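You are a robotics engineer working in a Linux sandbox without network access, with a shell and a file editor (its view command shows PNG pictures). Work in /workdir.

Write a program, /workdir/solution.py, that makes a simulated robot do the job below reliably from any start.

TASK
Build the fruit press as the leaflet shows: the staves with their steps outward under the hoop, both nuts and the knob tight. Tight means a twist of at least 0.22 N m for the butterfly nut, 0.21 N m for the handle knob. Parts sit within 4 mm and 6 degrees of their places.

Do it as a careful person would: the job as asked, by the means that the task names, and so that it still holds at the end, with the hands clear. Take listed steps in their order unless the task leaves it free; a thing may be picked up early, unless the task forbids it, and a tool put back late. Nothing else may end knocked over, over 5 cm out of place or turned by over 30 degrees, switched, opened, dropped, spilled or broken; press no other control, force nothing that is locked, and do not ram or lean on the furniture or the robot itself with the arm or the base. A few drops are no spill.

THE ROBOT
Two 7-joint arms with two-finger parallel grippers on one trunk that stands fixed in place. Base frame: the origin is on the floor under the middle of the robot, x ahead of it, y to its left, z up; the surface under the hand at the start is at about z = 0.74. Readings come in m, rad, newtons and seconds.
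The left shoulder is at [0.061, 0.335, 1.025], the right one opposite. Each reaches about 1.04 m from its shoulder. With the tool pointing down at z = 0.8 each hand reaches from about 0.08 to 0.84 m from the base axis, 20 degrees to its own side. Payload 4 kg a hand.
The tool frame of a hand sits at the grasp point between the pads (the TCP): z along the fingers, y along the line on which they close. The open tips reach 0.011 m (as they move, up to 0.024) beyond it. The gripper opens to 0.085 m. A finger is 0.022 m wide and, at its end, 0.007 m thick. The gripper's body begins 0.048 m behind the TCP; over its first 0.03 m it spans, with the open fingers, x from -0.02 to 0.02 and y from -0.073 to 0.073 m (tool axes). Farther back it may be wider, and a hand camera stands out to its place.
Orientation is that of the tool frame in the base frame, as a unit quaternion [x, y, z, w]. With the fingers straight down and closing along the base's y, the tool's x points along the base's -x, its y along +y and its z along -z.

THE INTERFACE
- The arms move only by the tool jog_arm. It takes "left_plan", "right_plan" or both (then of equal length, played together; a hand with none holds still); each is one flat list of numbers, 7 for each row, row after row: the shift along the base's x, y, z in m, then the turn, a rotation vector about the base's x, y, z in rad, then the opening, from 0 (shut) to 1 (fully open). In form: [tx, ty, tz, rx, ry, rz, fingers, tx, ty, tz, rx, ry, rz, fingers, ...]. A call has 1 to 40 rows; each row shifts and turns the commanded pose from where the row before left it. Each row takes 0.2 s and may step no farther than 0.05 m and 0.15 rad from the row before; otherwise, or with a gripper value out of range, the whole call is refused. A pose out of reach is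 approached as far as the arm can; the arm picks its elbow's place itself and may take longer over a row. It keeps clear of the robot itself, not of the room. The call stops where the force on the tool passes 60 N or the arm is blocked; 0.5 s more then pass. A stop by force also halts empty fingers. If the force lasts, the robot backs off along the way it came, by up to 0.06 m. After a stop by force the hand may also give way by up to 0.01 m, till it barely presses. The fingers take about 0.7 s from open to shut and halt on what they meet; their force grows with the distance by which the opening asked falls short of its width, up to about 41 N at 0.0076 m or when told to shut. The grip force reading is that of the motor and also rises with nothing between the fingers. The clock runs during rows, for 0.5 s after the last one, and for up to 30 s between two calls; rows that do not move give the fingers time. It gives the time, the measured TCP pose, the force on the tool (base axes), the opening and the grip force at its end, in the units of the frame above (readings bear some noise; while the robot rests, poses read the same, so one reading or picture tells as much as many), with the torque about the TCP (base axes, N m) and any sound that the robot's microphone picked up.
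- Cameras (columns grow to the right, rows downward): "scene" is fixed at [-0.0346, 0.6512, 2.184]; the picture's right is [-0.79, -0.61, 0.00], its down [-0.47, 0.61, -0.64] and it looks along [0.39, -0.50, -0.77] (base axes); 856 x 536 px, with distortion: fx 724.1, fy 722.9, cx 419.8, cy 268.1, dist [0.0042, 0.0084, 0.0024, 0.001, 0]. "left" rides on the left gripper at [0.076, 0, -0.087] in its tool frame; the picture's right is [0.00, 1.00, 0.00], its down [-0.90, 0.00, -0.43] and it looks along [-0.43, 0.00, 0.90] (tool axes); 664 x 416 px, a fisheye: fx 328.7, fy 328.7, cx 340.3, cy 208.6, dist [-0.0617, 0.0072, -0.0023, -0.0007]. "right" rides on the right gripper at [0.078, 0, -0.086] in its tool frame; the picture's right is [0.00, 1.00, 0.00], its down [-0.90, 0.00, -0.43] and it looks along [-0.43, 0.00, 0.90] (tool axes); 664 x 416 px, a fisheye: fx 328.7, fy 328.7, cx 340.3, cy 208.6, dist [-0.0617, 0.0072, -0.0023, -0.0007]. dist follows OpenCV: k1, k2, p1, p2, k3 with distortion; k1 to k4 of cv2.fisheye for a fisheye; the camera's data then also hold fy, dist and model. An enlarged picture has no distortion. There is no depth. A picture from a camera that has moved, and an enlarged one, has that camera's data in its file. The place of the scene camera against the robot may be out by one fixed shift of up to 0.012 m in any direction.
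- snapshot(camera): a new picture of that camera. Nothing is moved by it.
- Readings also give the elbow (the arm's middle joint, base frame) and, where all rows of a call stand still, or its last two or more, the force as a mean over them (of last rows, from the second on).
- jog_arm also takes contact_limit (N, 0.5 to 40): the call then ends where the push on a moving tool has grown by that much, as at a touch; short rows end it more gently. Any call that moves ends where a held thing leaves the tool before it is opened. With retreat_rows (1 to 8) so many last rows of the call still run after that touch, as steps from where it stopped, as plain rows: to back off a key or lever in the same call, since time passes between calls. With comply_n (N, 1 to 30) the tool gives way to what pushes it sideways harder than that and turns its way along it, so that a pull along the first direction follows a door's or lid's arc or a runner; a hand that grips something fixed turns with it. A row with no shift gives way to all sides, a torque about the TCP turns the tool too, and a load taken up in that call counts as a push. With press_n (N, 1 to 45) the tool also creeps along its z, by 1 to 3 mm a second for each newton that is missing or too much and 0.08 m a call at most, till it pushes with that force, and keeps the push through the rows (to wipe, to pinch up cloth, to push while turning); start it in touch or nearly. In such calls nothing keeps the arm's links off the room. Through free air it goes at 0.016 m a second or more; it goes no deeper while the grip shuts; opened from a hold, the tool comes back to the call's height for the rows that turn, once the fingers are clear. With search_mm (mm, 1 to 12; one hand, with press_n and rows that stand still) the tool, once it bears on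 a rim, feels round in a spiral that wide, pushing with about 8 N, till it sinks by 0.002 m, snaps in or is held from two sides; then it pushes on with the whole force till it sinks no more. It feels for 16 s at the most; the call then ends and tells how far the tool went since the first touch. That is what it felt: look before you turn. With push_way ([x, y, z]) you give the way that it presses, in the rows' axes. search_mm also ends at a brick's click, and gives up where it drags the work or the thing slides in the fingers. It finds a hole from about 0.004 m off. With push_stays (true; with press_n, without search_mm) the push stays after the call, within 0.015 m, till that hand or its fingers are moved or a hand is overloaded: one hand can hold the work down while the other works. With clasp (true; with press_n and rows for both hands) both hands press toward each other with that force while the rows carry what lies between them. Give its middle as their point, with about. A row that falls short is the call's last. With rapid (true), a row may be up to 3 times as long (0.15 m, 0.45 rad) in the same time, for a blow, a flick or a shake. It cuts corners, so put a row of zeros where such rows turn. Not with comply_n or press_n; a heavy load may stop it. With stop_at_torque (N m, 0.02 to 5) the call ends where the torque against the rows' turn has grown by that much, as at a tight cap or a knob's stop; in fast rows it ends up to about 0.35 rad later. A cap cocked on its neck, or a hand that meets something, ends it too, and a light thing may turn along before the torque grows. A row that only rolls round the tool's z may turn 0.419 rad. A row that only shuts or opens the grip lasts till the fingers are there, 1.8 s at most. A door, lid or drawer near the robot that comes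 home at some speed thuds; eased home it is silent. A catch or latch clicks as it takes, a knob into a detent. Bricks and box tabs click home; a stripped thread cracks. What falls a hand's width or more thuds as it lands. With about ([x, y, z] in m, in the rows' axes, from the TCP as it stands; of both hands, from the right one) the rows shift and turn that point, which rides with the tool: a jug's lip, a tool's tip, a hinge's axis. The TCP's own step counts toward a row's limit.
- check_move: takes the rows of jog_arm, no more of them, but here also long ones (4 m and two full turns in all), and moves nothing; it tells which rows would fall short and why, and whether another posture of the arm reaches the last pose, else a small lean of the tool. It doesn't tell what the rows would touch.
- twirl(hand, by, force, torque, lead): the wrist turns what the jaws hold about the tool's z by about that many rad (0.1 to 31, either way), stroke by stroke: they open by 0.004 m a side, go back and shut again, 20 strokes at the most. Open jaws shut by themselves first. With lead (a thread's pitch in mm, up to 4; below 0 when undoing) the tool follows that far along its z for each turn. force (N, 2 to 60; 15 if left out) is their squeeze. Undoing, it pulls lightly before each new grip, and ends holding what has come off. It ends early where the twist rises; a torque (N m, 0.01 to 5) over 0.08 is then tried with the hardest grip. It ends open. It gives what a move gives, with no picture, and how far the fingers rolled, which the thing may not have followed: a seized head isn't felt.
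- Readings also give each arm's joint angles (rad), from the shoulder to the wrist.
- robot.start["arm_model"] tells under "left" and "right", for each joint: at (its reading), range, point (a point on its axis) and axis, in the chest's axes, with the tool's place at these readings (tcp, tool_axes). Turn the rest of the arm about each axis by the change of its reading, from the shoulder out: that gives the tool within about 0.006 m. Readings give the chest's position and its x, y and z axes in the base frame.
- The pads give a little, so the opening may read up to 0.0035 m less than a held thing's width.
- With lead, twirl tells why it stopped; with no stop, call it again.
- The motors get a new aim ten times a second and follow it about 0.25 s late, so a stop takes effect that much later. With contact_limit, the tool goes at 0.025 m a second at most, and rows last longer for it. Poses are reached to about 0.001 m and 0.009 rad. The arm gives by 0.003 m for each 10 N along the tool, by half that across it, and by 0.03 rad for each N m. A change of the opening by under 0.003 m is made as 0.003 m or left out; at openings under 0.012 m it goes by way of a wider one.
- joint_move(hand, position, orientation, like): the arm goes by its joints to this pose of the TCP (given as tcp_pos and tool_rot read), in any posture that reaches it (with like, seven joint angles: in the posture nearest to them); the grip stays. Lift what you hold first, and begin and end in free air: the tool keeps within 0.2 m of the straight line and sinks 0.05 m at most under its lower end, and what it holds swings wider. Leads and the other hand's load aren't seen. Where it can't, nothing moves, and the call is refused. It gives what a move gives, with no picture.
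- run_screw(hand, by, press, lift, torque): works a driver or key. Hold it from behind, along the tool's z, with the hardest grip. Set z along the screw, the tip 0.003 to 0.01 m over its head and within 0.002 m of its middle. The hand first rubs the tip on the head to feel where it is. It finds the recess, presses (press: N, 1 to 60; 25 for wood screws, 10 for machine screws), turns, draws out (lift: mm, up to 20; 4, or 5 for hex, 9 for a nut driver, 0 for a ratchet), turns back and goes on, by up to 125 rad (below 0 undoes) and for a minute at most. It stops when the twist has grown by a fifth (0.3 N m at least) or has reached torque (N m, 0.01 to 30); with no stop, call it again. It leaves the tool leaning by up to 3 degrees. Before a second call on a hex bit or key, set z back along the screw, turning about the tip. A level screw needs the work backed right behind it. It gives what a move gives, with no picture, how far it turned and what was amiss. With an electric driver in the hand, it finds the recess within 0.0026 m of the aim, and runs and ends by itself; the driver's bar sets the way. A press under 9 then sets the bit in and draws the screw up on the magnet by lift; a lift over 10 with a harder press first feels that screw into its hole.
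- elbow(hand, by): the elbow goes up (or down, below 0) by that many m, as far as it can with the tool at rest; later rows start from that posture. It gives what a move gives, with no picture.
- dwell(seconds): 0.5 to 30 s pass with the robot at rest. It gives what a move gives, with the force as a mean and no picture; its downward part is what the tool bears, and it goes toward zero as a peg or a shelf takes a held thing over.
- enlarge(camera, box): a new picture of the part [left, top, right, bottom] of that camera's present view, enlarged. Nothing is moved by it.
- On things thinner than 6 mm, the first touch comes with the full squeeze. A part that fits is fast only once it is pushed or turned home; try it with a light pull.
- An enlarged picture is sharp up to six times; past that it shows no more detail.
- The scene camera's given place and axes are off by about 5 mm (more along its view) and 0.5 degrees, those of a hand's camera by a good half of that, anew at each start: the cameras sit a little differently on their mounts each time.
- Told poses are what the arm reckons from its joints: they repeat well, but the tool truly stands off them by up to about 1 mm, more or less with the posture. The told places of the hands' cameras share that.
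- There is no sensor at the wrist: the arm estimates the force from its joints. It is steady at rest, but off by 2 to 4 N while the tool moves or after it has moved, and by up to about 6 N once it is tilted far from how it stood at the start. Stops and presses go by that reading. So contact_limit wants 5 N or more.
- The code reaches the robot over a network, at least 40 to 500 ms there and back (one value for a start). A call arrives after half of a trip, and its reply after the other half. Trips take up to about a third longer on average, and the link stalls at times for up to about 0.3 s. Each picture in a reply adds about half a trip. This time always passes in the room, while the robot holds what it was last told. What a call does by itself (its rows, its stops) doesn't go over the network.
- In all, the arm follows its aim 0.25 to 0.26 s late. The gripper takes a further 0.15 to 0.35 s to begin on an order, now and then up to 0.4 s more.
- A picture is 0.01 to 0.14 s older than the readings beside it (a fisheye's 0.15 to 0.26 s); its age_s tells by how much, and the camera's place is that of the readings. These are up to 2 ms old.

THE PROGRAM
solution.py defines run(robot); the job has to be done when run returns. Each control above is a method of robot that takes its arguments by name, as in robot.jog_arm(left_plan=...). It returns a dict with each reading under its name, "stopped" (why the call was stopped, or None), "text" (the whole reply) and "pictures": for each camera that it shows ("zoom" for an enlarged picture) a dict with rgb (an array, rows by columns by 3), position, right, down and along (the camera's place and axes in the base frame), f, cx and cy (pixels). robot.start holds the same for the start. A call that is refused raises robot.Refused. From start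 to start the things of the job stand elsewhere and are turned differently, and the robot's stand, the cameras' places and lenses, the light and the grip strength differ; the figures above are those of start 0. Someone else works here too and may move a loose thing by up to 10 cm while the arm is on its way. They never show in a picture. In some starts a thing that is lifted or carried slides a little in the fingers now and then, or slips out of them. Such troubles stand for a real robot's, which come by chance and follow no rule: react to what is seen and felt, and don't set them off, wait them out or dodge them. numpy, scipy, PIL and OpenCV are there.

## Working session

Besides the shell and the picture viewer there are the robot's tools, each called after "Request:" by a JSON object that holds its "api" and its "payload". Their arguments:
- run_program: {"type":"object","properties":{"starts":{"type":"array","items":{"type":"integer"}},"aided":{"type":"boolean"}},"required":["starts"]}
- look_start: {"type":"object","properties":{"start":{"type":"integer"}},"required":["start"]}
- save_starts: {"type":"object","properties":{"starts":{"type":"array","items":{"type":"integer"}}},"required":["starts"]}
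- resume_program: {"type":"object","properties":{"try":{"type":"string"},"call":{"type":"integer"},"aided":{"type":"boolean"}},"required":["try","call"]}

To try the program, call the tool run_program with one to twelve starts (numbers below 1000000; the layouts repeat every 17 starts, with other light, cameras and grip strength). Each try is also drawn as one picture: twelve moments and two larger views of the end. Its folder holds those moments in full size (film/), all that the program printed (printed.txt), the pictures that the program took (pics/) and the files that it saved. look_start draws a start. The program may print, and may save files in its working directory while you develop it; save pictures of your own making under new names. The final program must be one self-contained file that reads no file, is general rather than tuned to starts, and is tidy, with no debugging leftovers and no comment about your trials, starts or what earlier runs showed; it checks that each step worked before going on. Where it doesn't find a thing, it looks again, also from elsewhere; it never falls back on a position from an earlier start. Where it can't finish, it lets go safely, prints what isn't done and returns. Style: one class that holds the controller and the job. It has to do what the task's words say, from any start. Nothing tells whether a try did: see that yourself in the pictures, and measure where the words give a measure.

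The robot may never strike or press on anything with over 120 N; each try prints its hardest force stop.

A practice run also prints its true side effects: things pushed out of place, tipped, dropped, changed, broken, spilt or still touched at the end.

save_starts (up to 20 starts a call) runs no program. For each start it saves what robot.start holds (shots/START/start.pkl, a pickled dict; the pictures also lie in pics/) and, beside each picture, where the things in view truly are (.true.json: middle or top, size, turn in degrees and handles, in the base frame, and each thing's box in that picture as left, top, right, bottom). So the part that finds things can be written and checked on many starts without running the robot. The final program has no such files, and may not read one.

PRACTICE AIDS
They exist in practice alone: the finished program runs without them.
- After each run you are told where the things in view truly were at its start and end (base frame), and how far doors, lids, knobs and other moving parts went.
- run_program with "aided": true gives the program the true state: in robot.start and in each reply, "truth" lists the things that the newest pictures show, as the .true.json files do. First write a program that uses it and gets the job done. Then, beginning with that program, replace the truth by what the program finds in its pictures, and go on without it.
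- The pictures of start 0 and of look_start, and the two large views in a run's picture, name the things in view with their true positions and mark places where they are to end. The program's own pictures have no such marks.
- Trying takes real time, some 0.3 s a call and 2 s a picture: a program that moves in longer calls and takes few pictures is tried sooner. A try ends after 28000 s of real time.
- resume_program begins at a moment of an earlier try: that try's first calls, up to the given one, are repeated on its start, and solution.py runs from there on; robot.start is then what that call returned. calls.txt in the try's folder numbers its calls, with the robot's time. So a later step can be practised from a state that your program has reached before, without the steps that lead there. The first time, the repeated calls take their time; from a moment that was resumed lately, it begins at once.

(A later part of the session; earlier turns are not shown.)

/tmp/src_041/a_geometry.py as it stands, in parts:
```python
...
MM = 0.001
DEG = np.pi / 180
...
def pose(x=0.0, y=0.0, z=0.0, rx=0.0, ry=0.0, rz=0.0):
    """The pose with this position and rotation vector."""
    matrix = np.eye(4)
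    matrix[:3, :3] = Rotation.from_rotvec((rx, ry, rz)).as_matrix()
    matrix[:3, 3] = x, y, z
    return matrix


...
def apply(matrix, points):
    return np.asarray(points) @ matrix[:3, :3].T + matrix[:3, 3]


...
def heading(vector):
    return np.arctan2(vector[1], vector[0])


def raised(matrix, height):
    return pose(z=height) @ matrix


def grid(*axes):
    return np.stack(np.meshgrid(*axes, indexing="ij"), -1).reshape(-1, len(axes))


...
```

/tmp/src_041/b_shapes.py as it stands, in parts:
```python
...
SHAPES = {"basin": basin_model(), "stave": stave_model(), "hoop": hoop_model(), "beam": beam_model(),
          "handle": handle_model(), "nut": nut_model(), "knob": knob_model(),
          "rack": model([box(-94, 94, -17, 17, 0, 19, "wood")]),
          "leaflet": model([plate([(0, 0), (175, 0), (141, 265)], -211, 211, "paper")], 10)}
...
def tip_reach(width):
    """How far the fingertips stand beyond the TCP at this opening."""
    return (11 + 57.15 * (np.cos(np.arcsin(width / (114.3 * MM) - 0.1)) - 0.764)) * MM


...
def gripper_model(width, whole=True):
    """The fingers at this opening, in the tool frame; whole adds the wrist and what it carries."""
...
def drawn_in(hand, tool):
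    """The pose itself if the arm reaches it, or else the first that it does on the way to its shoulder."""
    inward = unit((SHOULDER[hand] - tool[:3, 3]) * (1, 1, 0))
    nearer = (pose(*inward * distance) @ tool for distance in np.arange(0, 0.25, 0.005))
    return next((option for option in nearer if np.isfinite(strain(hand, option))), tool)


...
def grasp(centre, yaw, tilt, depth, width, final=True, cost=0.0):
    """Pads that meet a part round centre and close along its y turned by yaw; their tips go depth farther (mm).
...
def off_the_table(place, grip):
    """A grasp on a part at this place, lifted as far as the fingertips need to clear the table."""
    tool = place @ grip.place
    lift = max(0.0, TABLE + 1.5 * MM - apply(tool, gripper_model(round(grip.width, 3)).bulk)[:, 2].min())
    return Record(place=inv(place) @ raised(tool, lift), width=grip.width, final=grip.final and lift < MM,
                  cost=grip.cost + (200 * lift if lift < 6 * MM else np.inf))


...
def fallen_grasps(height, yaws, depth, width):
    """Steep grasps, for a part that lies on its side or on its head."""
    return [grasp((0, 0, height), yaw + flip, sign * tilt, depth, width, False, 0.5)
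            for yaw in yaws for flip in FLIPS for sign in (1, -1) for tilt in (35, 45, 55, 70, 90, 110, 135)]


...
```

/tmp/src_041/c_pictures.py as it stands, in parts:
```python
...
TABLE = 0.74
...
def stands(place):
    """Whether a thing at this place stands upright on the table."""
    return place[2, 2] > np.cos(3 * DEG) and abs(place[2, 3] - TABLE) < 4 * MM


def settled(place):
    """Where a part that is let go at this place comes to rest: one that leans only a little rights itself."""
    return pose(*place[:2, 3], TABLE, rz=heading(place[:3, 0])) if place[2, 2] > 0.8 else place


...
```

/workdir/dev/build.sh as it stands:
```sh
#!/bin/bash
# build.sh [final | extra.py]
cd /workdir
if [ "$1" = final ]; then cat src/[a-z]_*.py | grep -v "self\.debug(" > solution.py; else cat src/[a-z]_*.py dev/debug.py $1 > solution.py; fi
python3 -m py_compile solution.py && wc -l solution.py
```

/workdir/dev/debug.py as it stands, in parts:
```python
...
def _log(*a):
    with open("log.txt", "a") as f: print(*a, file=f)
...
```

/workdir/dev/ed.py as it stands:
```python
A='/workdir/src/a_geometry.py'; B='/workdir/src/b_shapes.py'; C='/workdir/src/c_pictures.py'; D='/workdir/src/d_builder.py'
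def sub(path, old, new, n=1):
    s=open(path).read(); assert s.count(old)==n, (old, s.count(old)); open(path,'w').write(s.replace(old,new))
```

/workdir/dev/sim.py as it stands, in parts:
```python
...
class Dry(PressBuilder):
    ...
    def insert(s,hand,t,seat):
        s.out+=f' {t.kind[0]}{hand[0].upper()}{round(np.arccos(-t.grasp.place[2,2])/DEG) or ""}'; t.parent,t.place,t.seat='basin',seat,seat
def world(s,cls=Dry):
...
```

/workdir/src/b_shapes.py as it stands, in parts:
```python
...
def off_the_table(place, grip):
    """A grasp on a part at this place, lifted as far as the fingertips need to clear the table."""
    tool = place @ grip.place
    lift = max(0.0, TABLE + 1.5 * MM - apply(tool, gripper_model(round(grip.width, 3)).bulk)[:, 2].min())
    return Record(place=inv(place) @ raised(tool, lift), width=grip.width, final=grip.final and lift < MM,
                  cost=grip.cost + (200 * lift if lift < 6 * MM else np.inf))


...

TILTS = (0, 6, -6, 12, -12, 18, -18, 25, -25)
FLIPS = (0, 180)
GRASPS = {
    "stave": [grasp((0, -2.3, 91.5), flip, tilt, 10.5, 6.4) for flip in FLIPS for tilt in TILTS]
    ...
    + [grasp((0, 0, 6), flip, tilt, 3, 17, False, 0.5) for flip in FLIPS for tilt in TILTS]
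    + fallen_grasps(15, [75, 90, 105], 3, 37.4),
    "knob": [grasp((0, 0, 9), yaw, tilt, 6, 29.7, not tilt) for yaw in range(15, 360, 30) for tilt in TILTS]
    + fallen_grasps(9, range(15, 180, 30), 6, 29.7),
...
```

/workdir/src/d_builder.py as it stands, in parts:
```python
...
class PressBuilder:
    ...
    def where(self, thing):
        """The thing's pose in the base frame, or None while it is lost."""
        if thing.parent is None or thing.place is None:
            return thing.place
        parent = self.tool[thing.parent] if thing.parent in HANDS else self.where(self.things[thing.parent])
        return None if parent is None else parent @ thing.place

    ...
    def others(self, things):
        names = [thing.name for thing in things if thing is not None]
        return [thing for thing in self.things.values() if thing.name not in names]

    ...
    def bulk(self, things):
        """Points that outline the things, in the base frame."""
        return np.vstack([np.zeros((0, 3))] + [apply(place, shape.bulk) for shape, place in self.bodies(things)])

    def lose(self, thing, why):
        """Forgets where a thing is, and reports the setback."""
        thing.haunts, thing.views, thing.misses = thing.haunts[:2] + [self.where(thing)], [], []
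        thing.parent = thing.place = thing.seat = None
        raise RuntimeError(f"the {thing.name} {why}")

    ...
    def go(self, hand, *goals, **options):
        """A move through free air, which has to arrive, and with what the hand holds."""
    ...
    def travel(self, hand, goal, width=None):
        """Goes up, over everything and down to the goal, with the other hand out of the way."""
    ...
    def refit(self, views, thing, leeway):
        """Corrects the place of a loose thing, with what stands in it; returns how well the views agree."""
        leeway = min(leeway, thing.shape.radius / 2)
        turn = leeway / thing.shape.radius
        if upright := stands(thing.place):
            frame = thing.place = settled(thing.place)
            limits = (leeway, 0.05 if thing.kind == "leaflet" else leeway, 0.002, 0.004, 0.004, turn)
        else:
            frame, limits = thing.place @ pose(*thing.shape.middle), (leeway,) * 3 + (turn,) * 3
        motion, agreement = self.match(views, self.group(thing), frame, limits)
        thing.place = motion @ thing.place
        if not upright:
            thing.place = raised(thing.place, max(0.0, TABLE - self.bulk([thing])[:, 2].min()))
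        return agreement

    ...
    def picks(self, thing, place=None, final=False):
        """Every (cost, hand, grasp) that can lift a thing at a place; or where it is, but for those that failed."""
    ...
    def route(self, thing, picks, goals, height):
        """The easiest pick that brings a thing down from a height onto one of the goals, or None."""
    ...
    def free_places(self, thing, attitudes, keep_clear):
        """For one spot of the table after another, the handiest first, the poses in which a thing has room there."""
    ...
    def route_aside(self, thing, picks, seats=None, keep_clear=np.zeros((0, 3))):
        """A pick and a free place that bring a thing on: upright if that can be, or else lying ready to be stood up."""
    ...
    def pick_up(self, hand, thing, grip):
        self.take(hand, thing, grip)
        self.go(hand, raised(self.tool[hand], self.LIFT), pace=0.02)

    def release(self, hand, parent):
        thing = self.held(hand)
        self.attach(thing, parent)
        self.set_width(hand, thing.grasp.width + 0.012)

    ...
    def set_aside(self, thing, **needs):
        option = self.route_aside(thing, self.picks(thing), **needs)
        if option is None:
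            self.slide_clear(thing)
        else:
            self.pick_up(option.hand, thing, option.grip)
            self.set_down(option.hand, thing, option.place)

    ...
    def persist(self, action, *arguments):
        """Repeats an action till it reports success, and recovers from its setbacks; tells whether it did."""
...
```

```bash
cd /workdir/dev; python3 - <<'E'
from ed import *
sub(B,'''    + fallen_grasps(15, [75, 90, 105], 3, 37.4),
''','''    + [wing_grasp(yaw + flip, sign * tilt)
       for yaw in (77, 90, 103) for flip in FLIPS for sign in (1, -1) for tilt in (45, 55, 70, 85, 98, 115)],
''')
sub(B,'''

TILTS = (0''','''

def wing_grasp(yaw, tilt):
    """A grasp for a nut on its side, whose lower wing lies so flat that only the pads' lowest corner reaches it."""
    grip = grasp((0, 0, 16), yaw, tilt, 6.7 + 5.7 * abs(np.sin(2 * tilt * DEG)), 37.4, False, 0.5)
    grip.place = grip.place @ pose(-6.3 * MM * np.sign(tilt) * np.clip((98 - abs(tilt)) / 15, -1, 1))
    return grip


TILTS = (0''')
sub(B,'''    lift = max(0.0, TABLE + 1.5 * MM - apply(tool, gripper_model(round(grip.width, 3)).bulk)[:, 2].min())
''','''    clearance = (1.5 if grip.final else 0.4) * MM
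    lift = max(0.0, TABLE + clearance - apply(tool, gripper_model(round(grip.width, 3)).bulk)[:, 2].min())
''')
sub(D,'''        if not upright:
            thing.place = raised(thing.place, max(0.0, TABLE - self.bulk([thing])[:, 2].min()))
''','''        hover = self.bulk([thing])[:, 2].min() - TABLE
        if not upright and hover < 4 * MM:
            thing.place = raised(thing.place, -hover)
''')
E
cat > /tmp/wg.py <<'E'
import sys,os; sys.path.insert(0,'/workdir/dev'); os.chdir('/workdir/dev')
from sim import *
def lying(x,y,yaw,sg):
    P=pose(x,y,0,rz=yaw)@pose(rx=98*DEG)@pose(rz=sg*12.5*DEG); return raised(P,TABLE-apply(P,SHAPES['nut'].points)[:,2].min())
def overlap(P,grip):
    out=[]
    for e in (1,-1):
        pts=apply(inv(grip.place),grid([e*18.8],np.linspace(-1.7,1.7,8),np.linspace(12.2,19.8,16))*MM)/MM
        x,z=abs(pts[:,0]),pts[:,2]-tip_reach(grip.width)/MM
        ins=(x<11)&(z<0)&~((x>6.3)&(z>-4.7)&(np.hypot(x-6.3,z+4.7)>4.7))
        out.append(round(ins.mean(),2))
    return sorted(out)
rng=np.random.default_rng(0)
for k in range(14):
    b=world(int(rng.choice([2,5,7,9,12]))); th=b.things['nut 1']; b.table_edge=.33
    while 1:
        th.place=lying(rng.uniform(.36,.68),rng.uniform(-.4,.2),rng.uniform(0,7),rng.choice([1,-1]))
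        if KDTree(b.bulk(b.others([th]))[:,:2]).query(th.place[:2,3])[0]>.035: break
    out=f'{np.round(th.place[:2,3],2)}'
    for _ in range(3):
        o=b.route_aside(th,b.picks(th))
        if o is None: out+=' NONE'; break
        tool=th.place@o.grip.place
        out+=f" | {o.hand} tilt {np.arccos(-tool[2,2])/DEG:.0f} yz {tool[2,1]:.2f} ov {overlap(th.place,o.grip)} -> lean {np.arccos(o.place[2,2])/DEG:.0f} tool {np.arccos(-(o.place@o.grip.place)[2,2])/DEG:.0f}"
        if stands(settled(o.place)): break
        th.place=lying(*o.place[:2,3],heading(o.place[:3,2])+np.pi/2,1)
    print(out,flush=True)
E
python3 /tmp/wg.py
```

```text
[ 0.45 -0.38] | right tilt 12 yz 0.21 ov [np.float64(0.79), np.float64(0.79)] -> lean 90 tool 8 | right tilt 12 yz -0.21 ov [np.float64(0.79), np.float64(0.79)] -> lean 90 tool 8 | right tilt 12 yz -0.21 ov [np.float64(0.79), np.float64(0.79)] -> lean 90 tool 8
[ 0.63 -0.38] | right tilt 12 yz 0.21 ov [np.float64(0.79), np.float64(0.79)] -> lean 90 tool 8 | right tilt 12 yz 0.21 ov [np.float64(0.79), np.float64(0.79)] -> lean 90 tool 8 | right tilt 12 yz 0.21 ov [np.float64(0.79), np.float64(0.79)] -> lean 90 tool 8
[0.68 0.19] | left tilt 12 yz -0.21 ov [np.float64(0.79), np.float64(0.79)] -> lean 90 tool 8 | right tilt 12 yz 0.21 ov [np.float64(0.79), np.float64(0.79)] -> lean 90 tool 8 | right tilt 12 yz 0.21 ov [np.float64(0.79), np.float64(0.79)] -> lean 90 tool 8
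[ 0.58 -0.17] | right tilt 12 yz 0.21 ov [np.float64(0.79), np.float64(0.79)] -> lean 90 tool 8 | right tilt 12 yz -0.21 ov [np.float64(0.79), np.float64(0.79)] -> lean 90 tool 8 | right tilt 12 yz -0.21 ov [np.float64(0.79), np.float64(0.79)] -> lean 90 tool 8
[ 0.53 -0.21] | left tilt 12 yz -0.21 ov [np.float64(0.79), np.float64(0.79)] -> lean 90 tool 8 | right tilt 12 yz -0.21 ov [np.float64(0.79), np.float64(0.79)] -> lean 90 tool 8 | right tilt 12 yz -0.21 ov [np.float64(0.79), np.float64(0.79)] -> lean 90 tool 8
[ 0.55 -0.2 ] NONE
[ 0.43 -0.03] NONE
[ 0.61 -0.26] NONE
[ 0.47 -0.31] | right tilt 12 yz -0.21 ov [np.float64(0.79), np.float64(0.79)] -> lean 90 tool 8 | right tilt 12 yz -0.21 ov [np.float64(0.79), np.float64(0.79)] -> lean 90 tool 8 | right tilt 12 yz -0.21 ov [np.float64(0.79), np.float64(0.79)] -> lean 90 tool 8
[ 0.43 -0.37] NONE
[ 0.39 -0.05] | right tilt 12 yz -0.21 ov [np.float64(0.79), np.float64(0.79)] -> lean 90 tool 8 | right tilt 12 yz -0.21 ov [np.float64(0.79), np.float64(0.79)] -> lean 90 tool 8 | right tilt 12 yz -0.21 ov [np.float64(0.79), np.float64(0.79)] -> lean 90 tool 8
[0.42 0.17] | right tilt 12 yz 0.21 ov [np.float64(0.79), np.float64(0.79)] -> lean 90 tool 8 | right tilt 12 yz -0.21 ov [np.float64(0.79), np.float64(0.79)] -> lean 90 tool 8 | right tilt 12 yz -0.21 ov [np.float64(0.79), np.float64(0.79)] -> lean 90 tool 8
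[ 0.6 -0.1] NONE
[0.64 0.09] | left tilt 12 yz -0.21 ov [np.float64(0.79), np.float64(0.79)] -> lean 90 tool 8 NONE
```

```bash
cd /workdir/dev; grep -n "def wing_grasp" -A5 ../src/b_shapes.py; sed '/^rng=/,$d' /tmp/wg.py > /tmp/wg0.py; cat >> /tmp/wg0.py <<'E'
P=lying(.5,-.2,0,1)
for yaw in (77,90,103):
  for sign in (1,-1):
    for t in (45,55,70,85,98,115):
        g=wing_grasp(yaw,sign*t); tool=P@g.place
        if tool[2,2]>-.5: continue
        h=off_the_table(P,g); tool=P@h.place
        print(yaw,sign*t,f'tilt {np.arccos(-tool[2,2])/DEG:.0f} yz {tool[2,1]:.2f} low {(apply(P@g.place,gripper_model(.037).bulk)[:,2].min()-TABLE)*1000:.1f} cost {h.cost:.2f} open low {(apply(tool,gripper_model(.055).bulk)[:,2].min()-TABLE)*1000:.1f}',[float(x) for x in overlap(P,h)])
E
python3 /tmp/wg0.py
```

```text
226:def wing_grasp(yaw, tilt):
227-    """A grasp for a nut on its side, whose lower wing lies so flat that only the pads' lowest corner reaches it."""
228-    grip = grasp((0, 0, 16), yaw, tilt, 6.7 + 5.7 * abs(np.sin(2 * tilt * DEG)), 37.4, False, 0.5)
229-    grip.place = grip.place @ pose(-6.3 * MM * np.sign(tilt) * np.clip((98 - abs(tilt)) / 15, -1, 1))
230-    return grip
231-
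77 45 tilt 53 yz -0.01 low -9.6 cost inf open low 2.0 [0.12, 0.99]
77 55 tilt 43 yz -0.01 low -8.2 cost inf open low 2.4 [0.02, 1.0]
77 70 tilt 28 yz -0.01 low -6.2 cost inf open low 2.9 [0.0, 1.0]
77 85 tilt 13 yz -0.01 low -3.1 cost 1.20 open low 3.1 [0.24, 1.0]
77 98 tilt 0 yz -0.01 low -0.3 cost 0.64 open low 3.2 [0.96, 1.0]
77 115 tilt 17 yz -0.01 low -3.8 cost 1.33 open low 2.7 [0.23, 0.99]
90 45 tilt 54 yz 0.21 low -13.7 cost inf open low 0.0 [0.21, 0.21]
90 55 tilt 45 yz 0.21 low -12.2 cost inf open low -0.3 [0.09, 0.09]
90 70 tilt 31 yz 0.21 low -9.9 cost inf open low -0.3 [0.05, 0.05]
90 85 tilt 18 yz 0.21 low -7.5 cost inf open low 0.6 [0.29, 0.29]
90 98 tilt 12 yz 0.21 low -5.3 cost 1.64 open low 1.3 [0.79, 0.79]
90 115 tilt 21 yz 0.21 low -8.3 cost inf open low 1.2 [0.16, 0.16]
103 45 tilt 58 yz 0.43 low -18.1 cost inf open low -1.9 [0.0, 0.47]
103 55 tilt 49 yz 0.43 low -16.6 cost inf open low -2.3 [0.0, 0.29]
103 70 tilt 38 yz 0.43 low -14.4 cost inf open low -2.3 [0.0, 0.22]
103 85 tilt 29 yz 0.43 low -12.3 cost inf open low -1.5 [0.0, 0.44]
103 98 tilt 25 yz 0.43 low -10.2 cost inf open low -0.9 [0.0, 0.85]
103 115 tilt 30 yz 0.43 low -12.8 cost inf open low -0.9 [0.0, 0.28]
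```

```bash
cd /workdir/dev; python3 - <<'E'
from ed import *
sub(B,"pose(-6.3 * MM * np.sign(tilt)","pose(6.3 * MM * np.sign(tilt)")
E
python3 /tmp/wg0.py; sed -i 's/out.append(round(ins.mean(),2))/out.append(round(float(ins.mean()),2))/' /tmp/wg.py; python3 /tmp/wg.py
```

```text
77 45 tilt 53 yz -0.01 low 0.5 cost 0.50 open low 2.1 [0.76, 1.0]
77 55 tilt 43 yz -0.01 low 0.4 cost 0.50 open low 2.4 [0.8, 1.0]
77 70 tilt 28 yz -0.01 low -0.3 cost 0.63 open low 2.9 [0.75, 1.0]
77 85 tilt 13 yz -0.01 low -0.6 cost 0.71 open low 3.1 [0.81, 1.0]
77 98 tilt 0 yz -0.01 low -0.3 cost 0.64 open low 3.2 [0.96, 1.0]
77 115 tilt 17 yz -0.01 low -0.1 cost 0.59 open low 2.7 [0.77, 1.0]
90 45 tilt 54 yz 0.21 low -3.9 cost 1.35 open low 0.0 [0.7, 0.7]
90 55 tilt 45 yz 0.21 low -3.8 cost 1.34 open low -0.3 [0.77, 0.77]
90 70 tilt 31 yz 0.21 low -4.1 cost 1.39 open low -0.3 [0.8, 0.8]
90 85 tilt 18 yz 0.21 low -5.1 cost 1.60 open low 0.6 [0.77, 0.77]
90 98 tilt 12 yz 0.21 low -5.3 cost 1.64 open low 1.3 [0.79, 0.79]
90 115 tilt 21 yz 0.21 low -4.8 cost 1.53 open low 1.2 [0.73, 0.73]
103 45 tilt 58 yz 0.43 low -8.9 cost inf open low -1.9 [0.0, 0.65]
103 55 tilt 49 yz 0.43 low -8.7 cost inf open low -2.3 [0.0, 0.7]
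103 70 tilt 38 yz 0.43 low -8.9 cost inf open low -2.3 [0.0, 0.73]
103 85 tilt 29 yz 0.43 low -9.9 cost inf open low -1.5 [0.0, 0.79]
103 98 tilt 25 yz 0.43 low -10.2 cost inf open low -0.9 [0.0, 0.85]
103 115 tilt 30 yz 0.43 low -9.6 cost inf open low -0.9 [0.0, 0.81]
[ 0.45 -0.38] | right tilt 28 yz -0.01 ov [0.84, 1.0] -> lean 28 tool 43
[ 0.63 -0.38] | right tilt 12 yz 0.21 ov [0.79, 0.79] -> lean 90 tool 8 | right tilt 28 yz -0.01 ov [0.75, 1.0] -> lean 28 tool 43
[0.68 0.19] | right tilt 28 yz -0.01 ov [0.84, 1.0] -> lean 28 tool 43
[ 0.58 -0.17] | right tilt 28 yz -0.01 ov [0.84, 1.0] -> lean 28 tool 43
[ 0.53 -0.21] | left tilt 18 yz -0.21 ov [0.77, 0.77] -> lean 90 tool 5 | left tilt 28 yz -0.01 ov [0.75, 1.0] -> lean 28 tool 43
[ 0.55 -0.2 ] | left tilt 28 yz -0.01 ov [0.75, 1.0] -> lean 28 tool 43
[ 0.43 -0.03] | right tilt 53 yz 0.01 ov [0.76, 1.0] -> lean 0 tool 45
[ 0.61 -0.26] | right tilt 53 yz 0.01 ov [0.76, 1.0] -> lean 0 tool 45
[ 0.47 -0.31] | left tilt 28 yz 0.01 ov [0.75, 1.0] -> lean 28 tool 43
[ 0.43 -0.37] | right tilt 28 yz -0.01 ov [0.84, 1.0] -> lean 28 tool 43
[ 0.39 -0.05] | left tilt 28 yz -0.01 ov [0.75, 1.0] -> lean 28 tool 43
[0.42 0.17] | left tilt 28 yz -0.01 ov [0.84, 1.0] -> lean 28 tool 43
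[ 0.6 -0.1] NONE
[0.64 0.09] | left tilt 12 yz -0.21 ov [0.79, 0.79] -> lean 90 tool 8 | right tilt 53 yz -0.01 ov [0.76, 1.0] -> lean 0 tool 45
```

```bash
cd /workdir; cat > dev/side.py <<'E'
def MAIN(b):
    """lays nuts and the knob on their sides, and lets the program stand them up again"""
    rnd = np.random.default_rng(int(b.robot.start["pictures"]["left"]["rgb"].sum() % 1e6))
    b.persist(b.prepare)
    def topple(thing, done):
        if done: return True
        att = [pose(rx=a * DEG) for a in (74, -74)]
        picks = [p for p in b.picks(thing) if any((a @ p[2].place)[2, 2] < -0.55 for a in att) and p[2].width > 0.025]
        gen = b.free_places(thing, att, np.zeros((0, 3)))
        for places in itertools.islice(gen, int(rnd.integers(0, 12)), 80):
            places = [places[k] for k in rnd.permutation(len(places))[:8]]
            places = [raised(p, 0.012) for p in places]
            if option := b.route(thing, picks, places, b.LIFT):
                hand = option.hand; b.pick_up(hand, thing, option.grip)
                b.travel(hand, places[option.index] @ inv(thing.place)); b.release(hand, None); done.append(1)
                b.go(hand, drawn_in(hand, raised(b.tool[hand], 0.04)))
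                _log("TOPPLED", thing.name, np.round(thing.place[:3, 3], 3)); b.lose(thing, "was toppled")
        _log("NO TOPPLE", thing.name); return True
    def stand(thing):
        if b.where(thing) is None: raise RuntimeError("lost " + thing.name)
        _log("STATE", thing.name, "axis", np.round(thing.place[:3, 2], 2), "x", np.round(thing.place[:3, 0], 2), np.round(thing.place[:3, 3], 3))
        if stands(thing.place): return True
        b.set_aside(thing); return False
    b.ATTEMPTS = 6
    for name in ("nut 1", "knob", "nut 2"):
        thing = b.things[name]
        b.persist(topple, thing, []); ok = b.persist(stand, thing); _log("RESULT", name, ok); print(name, ok)
    b.unsettled = False; b.persist(b.withdraw)
E
dev/build.sh dev/side.py
```

```text
1790 solution.py
```

Request:
{"api": "run_program", "payload": {"starts": [2,5,7,12,14,16]}}

```text
start 2: the program ran to its end; ended at 630 s after 317 calls; force stops 0; side effects: none; picture: runs/042_start2/film.png
truly, at the start (base frame, m): press basin middle [0.61, -0.085, 0.829], turned 161.0 degrees; stave middle [0.642, 0.247, 0.796], turned 83.0 degrees; stave middle [0.638, 0.211, 0.796], turned 83.0 degrees; stave middle [0.634, 0.175, 0.796], turned 83.0 degrees; stave middle [0.629, 0.14, 0.796], turned 83.0 degrees; stave middle [0.625, 0.104, 0.796], turned 83.0 degrees; stave middle [0.726, 0.242, 0.796], turned 93.0 degrees; stave middle [0.728, 0.206, 0.796], turned 93.0 degrees; stave middle [0.73, 0.17, 0.796], turned 93.0 degrees; stave middle [0.732, 0.134, 0.796], turned 93.0 degrees; stave middle [0.734, 0.098, 0.796], turned 93.0 degrees; hoop middle [0.496, 0.15, 0.748], turned -93.0 degrees; press beam middle [0.717, -0.399, 0.796], turned -101.0 degrees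; press handle middle [0.55, -0.433, 0.746], turned 140.0 degrees; butterfly nut middle [0.435, -0.468, 0.75], turned -147.0 degrees; butterfly nut middle [0.43, -0.113, 0.75], turned 34.0 degrees
truly, at the end (base frame, m): press basin middle [0.61, -0.085, 0.829], turned 161.0 degrees; stave middle [0.642, 0.247, 0.796], turned 83.0 degrees; stave middle [0.638, 0.211, 0.796], turned 83.0 degrees; stave middle [0.634, 0.175, 0.796], turned 83.0 degrees; stave middle [0.629, 0.14, 0.796], turned 83.0 degrees; stave middle [0.625, 0.104, 0.796], turned 83.0 degrees; stave middle [0.726, 0.242, 0.796], turned 93.0 degrees; stave middle [0.728, 0.206, 0.796], turned 93.0 degrees; stave middle [0.73, 0.17, 0.796], turned 93.0 degrees; stave middle [0.732, 0.134, 0.796], turned 93.0 degrees; stave middle [0.734, 0.098, 0.796], turned 93.0 degrees; hoop middle [0.496, 0.15, 0.748], turned -93.0 degrees; press beam middle [0.717, -0.399, 0.796], turned -101.0 degrees; press handle middle [0.55, -0.433, 0.746], turned 140.0 degrees; butterfly nut middle [0.553, -0.335, 0.75], turned -8.0 degrees; butterfly nut middle [0.497, -0.206, 0.75], turned 29.0 degrees
Setback: the nut 1 was toppled.
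nut 1 True
Setback: the knob was toppled.
Setback: the knob had to be slid clear.
Setback: the knob is not where it was.
Setback: the right hand fell short.
knob True
Setback: the nut 2 was toppled.
nut 2 True

start 5: the program ran to its end; ended at 414 s after 209 calls; force stops 0; side effects: none; picture: runs/042_start5/film.png
truly, at the start (base frame, m): press basin middle [0.514, 0.08, 0.829], turned 177.0 degrees; stave middle [0.576, 0.418, 0.796], turned 93.0 degrees; stave middle [0.577, 0.382, 0.796], turned 93.0 degrees; stave middle [0.579, 0.346, 0.796], turned 93.0 degrees; stave middle [0.581, 0.31, 0.796], turned 93.0 degrees; stave middle [0.582, 0.274, 0.796], turned 93.0 degrees; stave middle [0.693, 0.357, 0.796], turned 83.0 degrees; stave middle [0.689, 0.321, 0.796], turned 83.0 degrees; stave middle [0.685, 0.285, 0.796], turned 83.0 degrees; stave middle [0.68, 0.25, 0.796], turned 83.0 degrees; stave middle [0.676, 0.214, 0.796], turned 83.0 degrees; hoop middle [0.424, 0.345, 0.748], turned -43.0 degrees; press beam middle [0.695, -0.204, 0.796], turned -80.0 degrees; press handle middle [0.515, -0.225, 0.746], turned 93.0 degrees; butterfly nut middle [0.41, -0.323, 0.75], turned 52.0 degrees; butterfly nut middle [0.458, -0.134, 0.75], turned 122.0 degrees
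truly, at the end (base frame, m): press basin middle [0.514, 0.08, 0.829], turned 177.0 degrees; stave middle [0.576, 0.418, 0.796], turned 93.0 degrees; stave middle [0.577, 0.382, 0.796], turned 93.0 degrees; stave middle [0.579, 0.346, 0.796], turned 93.0 degrees; stave middle [0.581, 0.31, 0.796], turned 93.0 degrees; stave middle [0.582, 0.274, 0.796], turned 93.0 degrees; stave middle [0.693, 0.357, 0.796], turned 83.0 degrees; stave middle [0.689, 0.321, 0.796], turned 83.0 degrees; stave middle [0.685, 0.285, 0.796], turned 83.0 degrees; stave middle [0.68, 0.25, 0.796], turned 83.0 degrees; stave middle [0.676, 0.214, 0.796], turned 83.0 degrees; hoop middle [0.424, 0.345, 0.748], turned -43.0 degrees; press beam middle [0.695, -0.204, 0.796], turned -80.0 degrees; press handle middle [0.515, -0.225, 0.746], turned 93.0 degrees; butterfly nut middle [0.501, -0.449, 0.75], turned -31.0 degrees; butterfly nut middle [0.442, -0.057, 0.75], turned 146.0 degrees
Setback: the nut 1 was toppled.
nut 1 True
Setback: the knob was toppled.
knob True
Setback: the nut 2 was toppled.
nut 2 True

start 7: the program ran to its end; ended at 595 s after 292 calls; force stops 0; side effects: none; picture: runs/042_start7/film.png
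truly, at the start (base frame, m): press basin middle [0.577, -0.015, 0.829], turned -93.0 degrees; stave middle [0.62, 0.311, 0.796], turned 95.0 degrees; stave middle [0.622, 0.275, 0.796], turned 95.0 degrees; stave middle [0.625, 0.24, 0.796], turned 95.0 degrees; stave middle [0.628, 0.204, 0.796], turned 95.0 degrees; stave middle [0.631, 0.168, 0.796], turned 95.0 degrees; stave middle [0.72, 0.292, 0.796], turned 81.0 degrees; stave middle [0.714, 0.257, 0.796], turned 81.0 degrees; stave middle [0.708, 0.221, 0.796], turned 81.0 degrees; stave middle [0.703, 0.186, 0.796], turned 81.0 degrees; stave middle [0.697, 0.15, 0.796], turned 81.0 degrees; hoop middle [0.507, 0.219, 0.748], turned 171.0 degrees; press beam middle [0.751, -0.341, 0.796], turned -77.0 degrees; press handle middle [0.573, -0.223, 0.746], turned -110.0 degrees; butterfly nut middle [0.437, -0.164, 0.75], turned -68.0 degrees; butterfly nut middle [0.564, -0.324, 0.75], turned 166.0 degrees
truly, at the end (base frame, m): press basin middle [0.577, -0.015, 0.829], turned -93.0 degrees; stave middle [0.62, 0.311, 0.796], turned 95.0 degrees; stave middle [0.622, 0.275, 0.796], turned 95.0 degrees; stave middle [0.625, 0.24, 0.796], turned 95.0 degrees; stave middle [0.628, 0.204, 0.796], turned 95.0 degrees; stave middle [0.631, 0.168, 0.796], turned 95.0 degrees; stave middle [0.72, 0.292, 0.796], turned 81.0 degrees; stave middle [0.714, 0.257, 0.796], turned 81.0 degrees; stave middle [0.708, 0.221, 0.796], turned 81.0 degrees; stave middle [0.703, 0.186, 0.796], turned 81.0 degrees; stave middle [0.697, 0.15, 0.796], turned 81.0 degrees; hoop middle [0.507, 0.219, 0.748], turned 171.0 degrees; press beam middle [0.751, -0.341, 0.796], turned -77.0 degrees; press handle middle [0.573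, -0.223, 0.746], turned -110.0 degrees; butterfly nut middle [0.492, -0.164, 0.75], turned -145.0 degrees; butterfly nut middle [0.611, -0.299, 0.75], turned -33.0 degrees
Setback: the nut 1 was toppled.
nut 1 True
Setback: the knob was toppled.
Setback: the fingers missed the knob.
knob True
Setback: the nut 2 was toppled.
nut 2 True

start 12: the program ran to its end; ended at 1569 s after 752 calls; force stops 0; side effects: none; picture: runs/042_start12/film.png
truly, at the start (base frame, m): press basin middle [0.629, 0.022, 0.829], turned 3.0 degrees; stave middle [0.584, 0.376, 0.796], turned 84.0 degrees; stave middle [0.58, 0.34, 0.796], turned 84.0 degrees; stave middle [0.577, 0.305, 0.796], turned 84.0 degrees; stave middle [0.573, 0.269, 0.796], turned 84.0 degrees; stave middle [0.569, 0.233, 0.796], turned 84.0 degrees; stave middle [0.649, 0.419, 0.796], turned 92.0 degrees; stave middle [0.651, 0.383, 0.796], turned 92.0 degrees; stave middle [0.652, 0.347, 0.796], turned 92.0 degrees; stave middle [0.653, 0.311, 0.796], turned 92.0 degrees; stave middle [0.654, 0.275, 0.796], turned 92.0 degrees; hoop middle [0.422, 0.339, 0.748], turned 134.0 degrees; press beam middle [0.648, -0.247, 0.796], turned -94.0 degrees; press handle middle [0.513, -0.333, 0.746], turned 104.0 degrees; butterfly nut middle [0.405, 0.119, 0.75], turned 96.0 degrees; butterfly nut middle [0.477, -0.138, 0.75], turned -90.0 degrees
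truly, at the end (base frame, m): press basin middle [0.629, 0.022, 0.829], turned 3.0 degrees; stave middle [0.584, 0.376, 0.796], turned 84.0 degrees; stave middle [0.58, 0.34, 0.796], turned 84.0 degrees; stave middle [0.577, 0.305, 0.796], turned 84.0 degrees; stave middle [0.573, 0.269, 0.796], turned 84.0 degrees; stave middle [0.569, 0.233, 0.796], turned 84.0 degrees; stave middle [0.649, 0.419, 0.796], turned 92.0 degrees; stave middle [0.651, 0.383, 0.796], turned 92.0 degrees; stave middle [0.652, 0.347, 0.796], turned 92.0 degrees; stave middle [0.653, 0.311, 0.796], turned 92.0 degrees; stave middle [0.654, 0.275, 0.796], turned 92.0 degrees; hoop middle [0.422, 0.339, 0.748], turned 134.0 degrees; press beam middle [0.648, -0.247, 0.796], turned -94.0 degrees; press handle middle [0.513, -0.333, 0.746], turned 104.0 degrees; butterfly nut middle [0.405, 0.119, 0.75], turned 96.0 degrees; butterfly nut middle [0.529, -0.12, 0.75], turned 150.0 degrees
Setback: the nut 1 was toppled.
nut 1 True
Setback: the knob was toppled.
Setback: lost knob.
Setback: lost knob.
Setback: lost knob.
Setback: lost knob.
Setback: lost knob.
Setback: lost knob.
knob False
3]
                                ~~~~~~^^^^^^^^
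TypeError: 'NoneType' object is not subscriptable

start 14: the program ran to its end; ended at 472 s after 223 calls; force stops 0; side effects: none; picture: runs/042_start14/film.png
truly, at the start (base frame, m): press basin middle [0.446, -0.074, 0.829], turned 128.0 degrees; stave middle [0.516, 0.259, 0.796], turned 68.0 degrees; stave middle [0.502, 0.225, 0.796], turned 68.0 degrees; stave middle [0.488, 0.192, 0.796], turned 68.0 degrees; stave middle [0.475, 0.159, 0.796], turned 68.0 degrees; stave middle [0.461, 0.125, 0.796], turned 68.0 degrees; stave middle [0.595, 0.284, 0.796], turned 90.0 degrees; stave middle [0.595, 0.248, 0.796], turned 90.0 degrees; stave middle [0.595, 0.212, 0.796], turned 90.0 degrees; stave middle [0.595, 0.176, 0.796], turned 90.0 degrees; stave middle [0.594, 0.14, 0.796], turned 90.0 degrees; hoop middle [0.714, 0.006, 0.748], turned -169.0 degrees; press beam middle [0.717, -0.305, 0.796], turned 98.0 degrees; press handle middle [0.541, -0.369, 0.746], turned -65.0 degrees; butterfly nut middle [0.394, -0.311, 0.75], turned 158.0 degrees; butterfly nut middle [0.635, -0.149, 0.75], turned -12.0 degrees
truly, at the end (base frame, m): press basin middle [0.446, -0.074, 0.829], turned 128.0 degrees; stave middle [0.516, 0.259, 0.796], turned 68.0 degrees; stave middle [0.502, 0.225, 0.796], turned 68.0 degrees; stave middle [0.488, 0.192, 0.796], turned 68.0 degrees; stave middle [0.475, 0.159, 0.796], turned 68.0 degrees; stave middle [0.461, 0.125, 0.796], turned 68.0 degrees; stave middle [0.595, 0.284, 0.796], turned 90.0 degrees; stave middle [0.595, 0.248, 0.796], turned 90.0 degrees; stave middle [0.595, 0.212, 0.796], turned 90.0 degrees; stave middle [0.595, 0.176, 0.796], turned 90.0 degrees; stave middle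 [0.594, 0.14, 0.796], turned 90.0 degrees; hoop middle [0.714, 0.006, 0.748], turned -169.0 degrees; press beam middle [0.717, -0.305, 0.796], turned 98.0 degrees; press handle middle [0.541, -0.369, 0.746], turned -65.0 degrees; butterfly nut middle [0.602, -0.18, 0.75], turned 172.0 degrees; butterfly nut middle [0.566, -0.141, 0.75], turned -29.0 degrees
Setback: the nut 1 was toppled.
nut 1 True
Setback: the knob is not where it was.
Setback: the knob was toppled.
knob True
Setback: the nut 2 was toppled.
nut 2 True

start 16: the program ran to its end; ended at 610 s after 269 calls; force stops 0; side effects: none; picture: runs/042_start16/film.png
truly, at the start (base frame, m): press basin middle [0.455, -0.052, 0.829], turned 83.0 degrees; stave middle [0.584, 0.294, 0.796], turned 89.0 degrees; stave middle [0.584, 0.258, 0.796], turned 89.0 degrees; stave middle [0.583, 0.222, 0.796], turned 89.0 degrees; stave middle [0.583, 0.186, 0.796], turned 89.0 degrees; stave middle [0.582, 0.15, 0.796], turned 89.0 degrees; stave middle [0.669, 0.253, 0.796], turned 87.0 degrees; stave middle [0.667, 0.217, 0.796], turned 87.0 degrees; stave middle [0.665, 0.181, 0.796], turned 87.0 degrees; stave middle [0.663, 0.145, 0.796], turned 87.0 degrees; stave middle [0.661, 0.109, 0.796], turned 87.0 degrees; hoop middle [0.437, 0.2, 0.748], turned 114.0 degrees; press beam middle [0.729, -0.364, 0.796], turned -160.0 degrees; press handle middle [0.518, -0.326, 0.746], turned -94.0 degrees; butterfly nut middle [0.702, -0.045, 0.75], turned 137.0 degrees; butterfly nut middle [0.46, -0.246, 0.75], turned 104.0 degrees
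truly, at the end (base frame, m): press basin middle [0.455, -0.052, 0.829], turned 83.0 degrees; stave middle [0.584, 0.294, 0.796], turned 89.0 degrees; stave middle [0.584, 0.258, 0.796], turned 89.0 degrees; stave middle [0.583, 0.222, 0.796], turned 89.0 degrees; stave middle [0.583, 0.186, 0.796], turned 89.0 degrees; stave middle [0.582, 0.15, 0.796], turned 89.0 degrees; stave middle [0.669, 0.253, 0.796], turned 87.0 degrees; stave middle [0.661, 0.109, 0.796], turned 87.0 degrees; hoop middle [0.437, 0.2, 0.748], turned 114.0 degrees; press beam middle [0.729, -0.364, 0.796], turned -160.0 degrees; press handle middle [0.518, -0.326, 0.746], turned -94.0 degrees; butterfly nut middle [0.567, -0.138, 0.75], turned -149.0 degrees; butterfly nut middle [0.568, -0.23, 0.75], turned 0.0 degrees; handle knob middle [0.597, -0.316, 0.75], turned 0.0 degrees
Setback: the nut 1 was toppled.
nut 1 True
Setback: the knob was toppled.
Setback: the left hand fell short.
knob True
Setback: the nut 2 was toppled.
nut 2 True
```

```bash
cd /workdir; for d in runs/042_*; do echo "== $d"; grep -E "ANYHOW|SETBACK|STATE|RESULT|TOPPLE" $d/log.txt | cut -c1-150 | awk 'NR<=22'; done
```

```text
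== runs/042_start12
TOPPLED nut 1 [ 0.529 -0.118  0.761]
    SETBACK the nut 1 was toppled
    ANYHOW nut 1 [ 0.527 -0.121  0.749] [0.84 0.83 0.82 0.32 0.32] [ 0.528 -0.121  0.74   0.     0.     2.618]
STATE nut 1 axis [0. 0. 1.] x [-0.87  0.5   0.  ] [ 0.528 -0.121  0.74 ]
RESULT nut 1 True
TOPPLED knob [ 0.509 -0.209  0.766]
    SETBACK the knob was toppled
    ANYHOW knob [ 0.489 -0.201  0.752] [0.39 0.38 0.37 0.36 0.36] [ 0.49  -0.204  0.743 -0.183  0.122  1.749]
    ANYHOW knob [0.596 0.228 0.751] [0.33 0.29 0.26 0.26 0.26] [ 0.571  0.232  0.762  1.061 -2.943 -0.013]
    ANYHOW knob [ 0.685 -0.296  0.751] [0.04] [ 0.689 -0.297  0.74   0.     0.     0.303]
    ANYHOW knob [ 0.489 -0.203  0.751] [0.4  0.38 0.38 0.38 0.37] [ 0.489 -0.202  0.763  1.159  2.799 -0.173]
    ANYHOW knob [0.584 0.236 0.751] [0.4  0.4  0.4  0.39 0.38] [ 0.571  0.233  0.762  0.514  3.025 -0.174]
    ANYHOW knob [ 0.687 -0.205  0.751] [0.2  0.2  0.16 0.15 0.14] [ 0.677 -0.219  0.76  -0.492 -2.178  1.21 ]
    SETBACK lost knob
    ANYHOW knob [ 0.489 -0.201  0.752] [0.44 0.38 0.37 0.37 0.37] [ 0.489 -0.204  0.762  0.037  3.077  0.055]
    ANYHOW knob [ 0.686 -0.296  0.751] [0.05] [ 0.688 -0.294  0.74  -0.     0.     0.292]
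    ANYHOW knob [ 0.689 -0.198  0.751] [0.18 0.16 0.15 0.15 0.15] [ 0.661 -0.227  0.755  1.353  1.383  2.306]
    ANYHOW knob [ 0.489 -0.203  0.751] [0.41 0.4  0.37 0.37 0.36] [ 0.491 -0.204  0.746 -0.099 -0.006  2.048]
    ANYHOW knob [0.581 0.231 0.751] [0.3  0.29 0.28 0.28 0.26] [ 0.572  0.225  0.742  0.043 -0.114  0.672]
    ANYHOW knob [ 0.688 -0.205  0.751] [0.15 0.14 0.14 0.13 0.13] [ 0.669 -0.217  0.762 -1.597 -2.682 -0.23 ]
    SETBACK lost knob
    ANYHOW knob [ 0.489 -0.201  0.751] [0.41 0.4  0.38 0.38 0.38] [ 0.491 -0.204  0.746 -0.118  0.083  3.103]
== runs/042_start14
TOPPLED nut 1 [ 0.561 -0.147  0.761]
    SETBACK the nut 1 was toppled
    ANYHOW nut 1 [ 0.572 -0.125  0.747] [0.7  0.69 0.25 0.23 0.2 ] [ 0.567 -0.134  0.749 -1.715  0.252 -0.572]
STATE nut 1 axis [ 0.5   0.85 -0.13] x [ 0.85 -0.47  0.24] [ 0.567 -0.134  0.749]
STATE nut 1 axis [-0. -0.  1.] x [-0.87  0.49 -0.  ] [ 0.566 -0.141  0.74 ]
RESULT nut 1 True
    SETBACK the knob is not where it was
    ANYHOW knob [ 0.411 -0.416  0.75 ] [0.73 0.72 0.72 0.72 0.71] [ 0.411 -0.417  0.742  0.    -0.    -1.906]
TOPPLED knob [ 0.536 -0.248  0.766]
    SETBACK the knob was toppled
    ANYHOW knob [ 0.524 -0.265  0.755] [0.56 0.55 0.55 0.51 0.49] [ 0.524 -0.255  0.755  1.423 -0.531  0.488]
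STATE knob axis [-0.05 -1.    0.07] x [0.79 0.   0.61] [ 0.524 -0.255  0.755]
STATE knob axis [-0.  0.  1.] x [ 1.   -0.06  0.  ] [ 0.536 -0.26   0.74 ]
RESULT knob True
TOPPLED nut 2 [ 0.596 -0.191  0.761]
    SETBACK the nut 2 was toppled
    ANYHOW nut 2 [ 0.603 -0.178  0.751] [0.56 0.56 0.56 0.31 0.26] [ 0.603 -0.18   0.741 -0.    -0.    -0.146]
STATE nut 2 axis [0. 0. 1.] x [ 0.99 -0.15  0.  ] [ 0.603 -0.18   0.741]
RESULT nut 2 True
== runs/042_start16
TOPPLED nut 1 [ 0.567 -0.24   0.761]
    SETBACK the nut 1 was toppled
    ANYHOW nut 1 [ 0.572 -0.215  0.748] [0.66 0.66 0.24 0.2  0.18] [ 0.573 -0.226  0.749 -1.683  0.118  0.235]
STATE nut 1 axis [-0.09  0.99 -0.11] x [ 0.97  0.06 -0.22] [ 0.573 -0.226  0.749]
STATE nut 1 axis [ 0. -0.  1.] x [-1.    0.01  0.  ] [ 0.568 -0.231  0.74 ]
RESULT nut 1 True
TOPPLED knob [ 0.568 -0.43   0.766]
    SETBACK the knob was toppled
    ANYHOW knob [ 0.568 -0.468  0.751] [0.9  0.89 0.89 0.89 0.46] [ 0.566 -0.468  0.761  1.337  2.842  0.003]
STATE knob axis [ 0.  0. -1.] x [-0.64  0.77 -0.  ] [ 0.566 -0.468  0.761]
STATE knob axis [-0.47  0.88 -0.  ] x [ 0.88  0.47 -0.  ] [ 0.573 -0.449  0.755]
STATE knob axis [-0.87  0.49 -0.  ] x [ 0.49  0.87 -0.  ] [ 0.578 -0.446  0.755]
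    SETBACK the left hand fell short
STATE knob axis [-0.88  0.47 -0.05] x [ 0.48  0.88 -0.01] [ 0.579 -0.447  0.755]
STATE knob axis [-0.  0.  1.] x [-1.    0.01 -0.  ] [ 0.597 -0.316  0.739]
RESULT knob True
TOPPLED nut 2 [ 0.568 -0.129  0.76 ]
    SETBACK the nut 2 was toppled
    ANYHOW nut 2 [ 0.569 -0.153  0.747] [0.65 0.64 0.24 0.24 0.2 ] [ 0.569 -0.144  0.749  1.679  0.164 -0.198]
STATE nut 2 axis [-0.03 -0.99 -0.11] x [ 0.97 -0.01 -0.23] [ 0.569 -0.144  0.749]
STATE nut 2 axis [-0.  0.  1.] x [-0.86 -0.52 -0.  ] [ 0.568 -0.139  0.74 ]
RESULT nut 2 True
== runs/042_start2
TOPPLED nut 1 [ 0.553 -0.34   0.76 ]
    SETBACK the nut 1 was toppled
    ANYHOW nut 1 [ 0.553 -0.334  0.75 ] [0.74 0.7  0.67 0.31 0.29] [ 0.553 -0.335  0.742  0.     0.     3.013]
STATE nut 1 axis [0. 0. 1.] x [-0.99  0.13  0.  ] [ 0.553 -0.335  0.742]
RESULT nut 1 True
TOPPLED knob [ 0.524 -0.25   0.767]
    SETBACK the knob was toppled
    ANYHOW knob [ 0.545 -0.293  0.754] [0.81 0.78 0.6  0.52 0.48] [ 0.545 -0.295  0.762 -2.599  1.704 -0.053]
STATE knob axis [ 0.05  0.01 -1.  ] x [ 0.4  -0.92  0.01] [ 0.545 -0.295  0.762]
    SETBACK the knob had to be slid clear
    ANYHOW knob [ 0.556 -0.27   0.751] [0.86 0.86 0.84 0.82 0.81] [ 0.555 -0.271  0.762  1.712  2.614  0.03 ]
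STATE knob axis [ 0.02  0.01 -1.  ] x [-0.4   0.92 -0.  ] [ 0.555 -0.271  0.762]
STATE knob axis [-0.88 -0.48 -0.  ] x [-0.47  0.87  0.13] [ 0.442 -0.01   0.755]
    SETBACK the knob is not where it was
    ANYHOW knob [ 0.432 -0.014  0.755] [0.52 0.48 0.47 0.46 0.45] [ 0.442 -0.01   0.755 -0.816 -1.621  1.426]
    ANYHOW knob [ 0.724 -0.517  0.751] [0.03] [ 0.72  -0.52   0.74   0.    -0.     0.006]
    SETBACK the right hand fell short
    ANYHOW knob [ 0.432 -0.014  0.756] [0.61 0.6  0.55 0.55 0.54] [ 0.442 -0.01   0.755  1.522 -0.669 -1.067]
STATE knob axis [-0.89 -0.45  0.01] x [ 0.43 -0.86 -0.27] [ 0.442 -0.01   0.755]
STATE knob axis [0. 0. 1.] x [-0.85  0.52  0.  ] [ 0.434 -0.021  0.739]
RESULT knob True
TOPPLED nut 2 [ 0.494 -0.191  0.76 ]
== runs/042_start5
TOPPLED nut 1 [ 0.441 -0.058  0.76 ]
    SETBACK the nut 1 was toppled
    ANYHOW nut 1 [ 0.452 -0.037  0.748] [0.73 0.72 0.64 0.63 0.22] [ 0.447 -0.045  0.749  0.321  2.005  1.653]
STATE nut 1 axis [ 0.53  0.84 -0.12] x [-0.84  0.49 -0.24] [ 0.447 -0.045  0.749]
STATE nut 1 axis [ 0. -0.  1.] x [-0.83  0.56  0.  ] [ 0.442 -0.057  0.739]
RESULT nut 1 True
TOPPLED knob [ 0.5   -0.101  0.767]
    SETBACK the knob was toppled
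    ANYHOW knob [ 0.52  -0.136  0.752] [0.83 0.82 0.82 0.82 0.64] [ 0.518 -0.135  0.761  0.59   3.084 -0.009]
STATE knob axis [ 0.   -0.01 -1.  ] x [-0.93  0.37 -0.  ] [ 0.518 -0.135  0.761]
STATE knob axis [0.89 0.46 0.01] x [-0.46  0.88  0.1 ] [ 0.529 -0.116  0.755]
STATE knob axis [-0. -0.  1.] x [-0.88  0.48 -0.  ] [ 0.536 -0.111  0.739]
RESULT knob True
TOPPLED nut 2 [ 0.501 -0.448  0.76 ]
    SETBACK the nut 2 was toppled
    ANYHOW nut 2 [ 0.502 -0.448  0.75 ] [0.65 0.64 0.64 0.26 0.26] [ 0.501 -0.448  0.74   0.     0.    -0.551]
STATE nut 2 axis [ 0. -0.  1.] x [ 0.85 -0.52 -0.  ] [ 0.501 -0.448  0.74 ]
RESULT nut 2 True
== runs/042_start7
TOPPLED nut 1 [ 0.611 -0.298  0.76 ]
    SETBACK the nut 1 was toppled
    ANYHOW nut 1 [ 0.62  -0.277  0.748] [0.7  0.61 0.6  0.47 0.24] [ 0.614 -0.285  0.749 -1.7    0.33  -0.646]
STATE nut 1 axis [ 0.58  0.81 -0.12] x [ 0.8  -0.55  0.24] [ 0.614 -0.285  0.749]
STATE nut 1 axis [-0. -0.  1.] x [ 0.9  -0.43  0.  ] [ 0.607 -0.295  0.74 ]
RESULT nut 1 True
TOPPLED knob [ 0.491 -0.191  0.767]
    SETBACK the knob was toppled
    ANYHOW knob [ 0.509 -0.226  0.751] [0.84 0.84 0.84 0.84 0.84] [ 0.509 -0.225  0.761  2.7   -1.605  0.003]
STATE knob axis [ 0. -0. -1.] x [ 0.48 -0.88  0.  ] [ 0.509 -0.225  0.761]
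    SETBACK the fingers missed the knob
    ANYHOW knob [ 0.549 -0.156  0.751] [0.79 0.78 0.77 0.76 0.76] [ 0.549 -0.156  0.761  2.39  -2.035  0.012]
STATE knob axis [ 0.   -0.01 -1.  ] x [ 0.16 -0.99  0.01] [ 0.549 -0.156  0.761]
STATE knob axis [0.86 0.52 0.  ] x [-0.51  0.85 -0.1 ] [ 0.456 -0.114  0.755]
STATE knob axis [ 0. -0.  1.] x [ 0.85 -0.53 -0.  ] [ 0.469 -0.11   0.74 ]
RESULT knob True
TOPPLED nut 2 [ 0.466 -0.179  0.76 ]
    SETBACK the nut 2 was toppled
    ANYHOW nut 2 [ 0.466 -0.156  0.75 ] [0.5  0.49 0.24 0.16 0.16] [ 0.468 -0.167  0.749 -0.131 -2.172 -1.923]
    ANYHOW nut 2 [ 0.465 -0.157  0.749] [0.65 0.64 0.21 0.18 0.18] [ 0.468 -0.167  0.749 -0.136 -2.195 -1.902]
STATE nut 2 axis [-0.11  0.99 -0.13] x [-0.97 -0.08  0.24] [ 0.468 -0.167  0.749]
STATE nut 2 axis [-0.  0.  1.] x [ 0.82  0.58 -0.  ] [ 0.492 -0.164  0.74 ]
```

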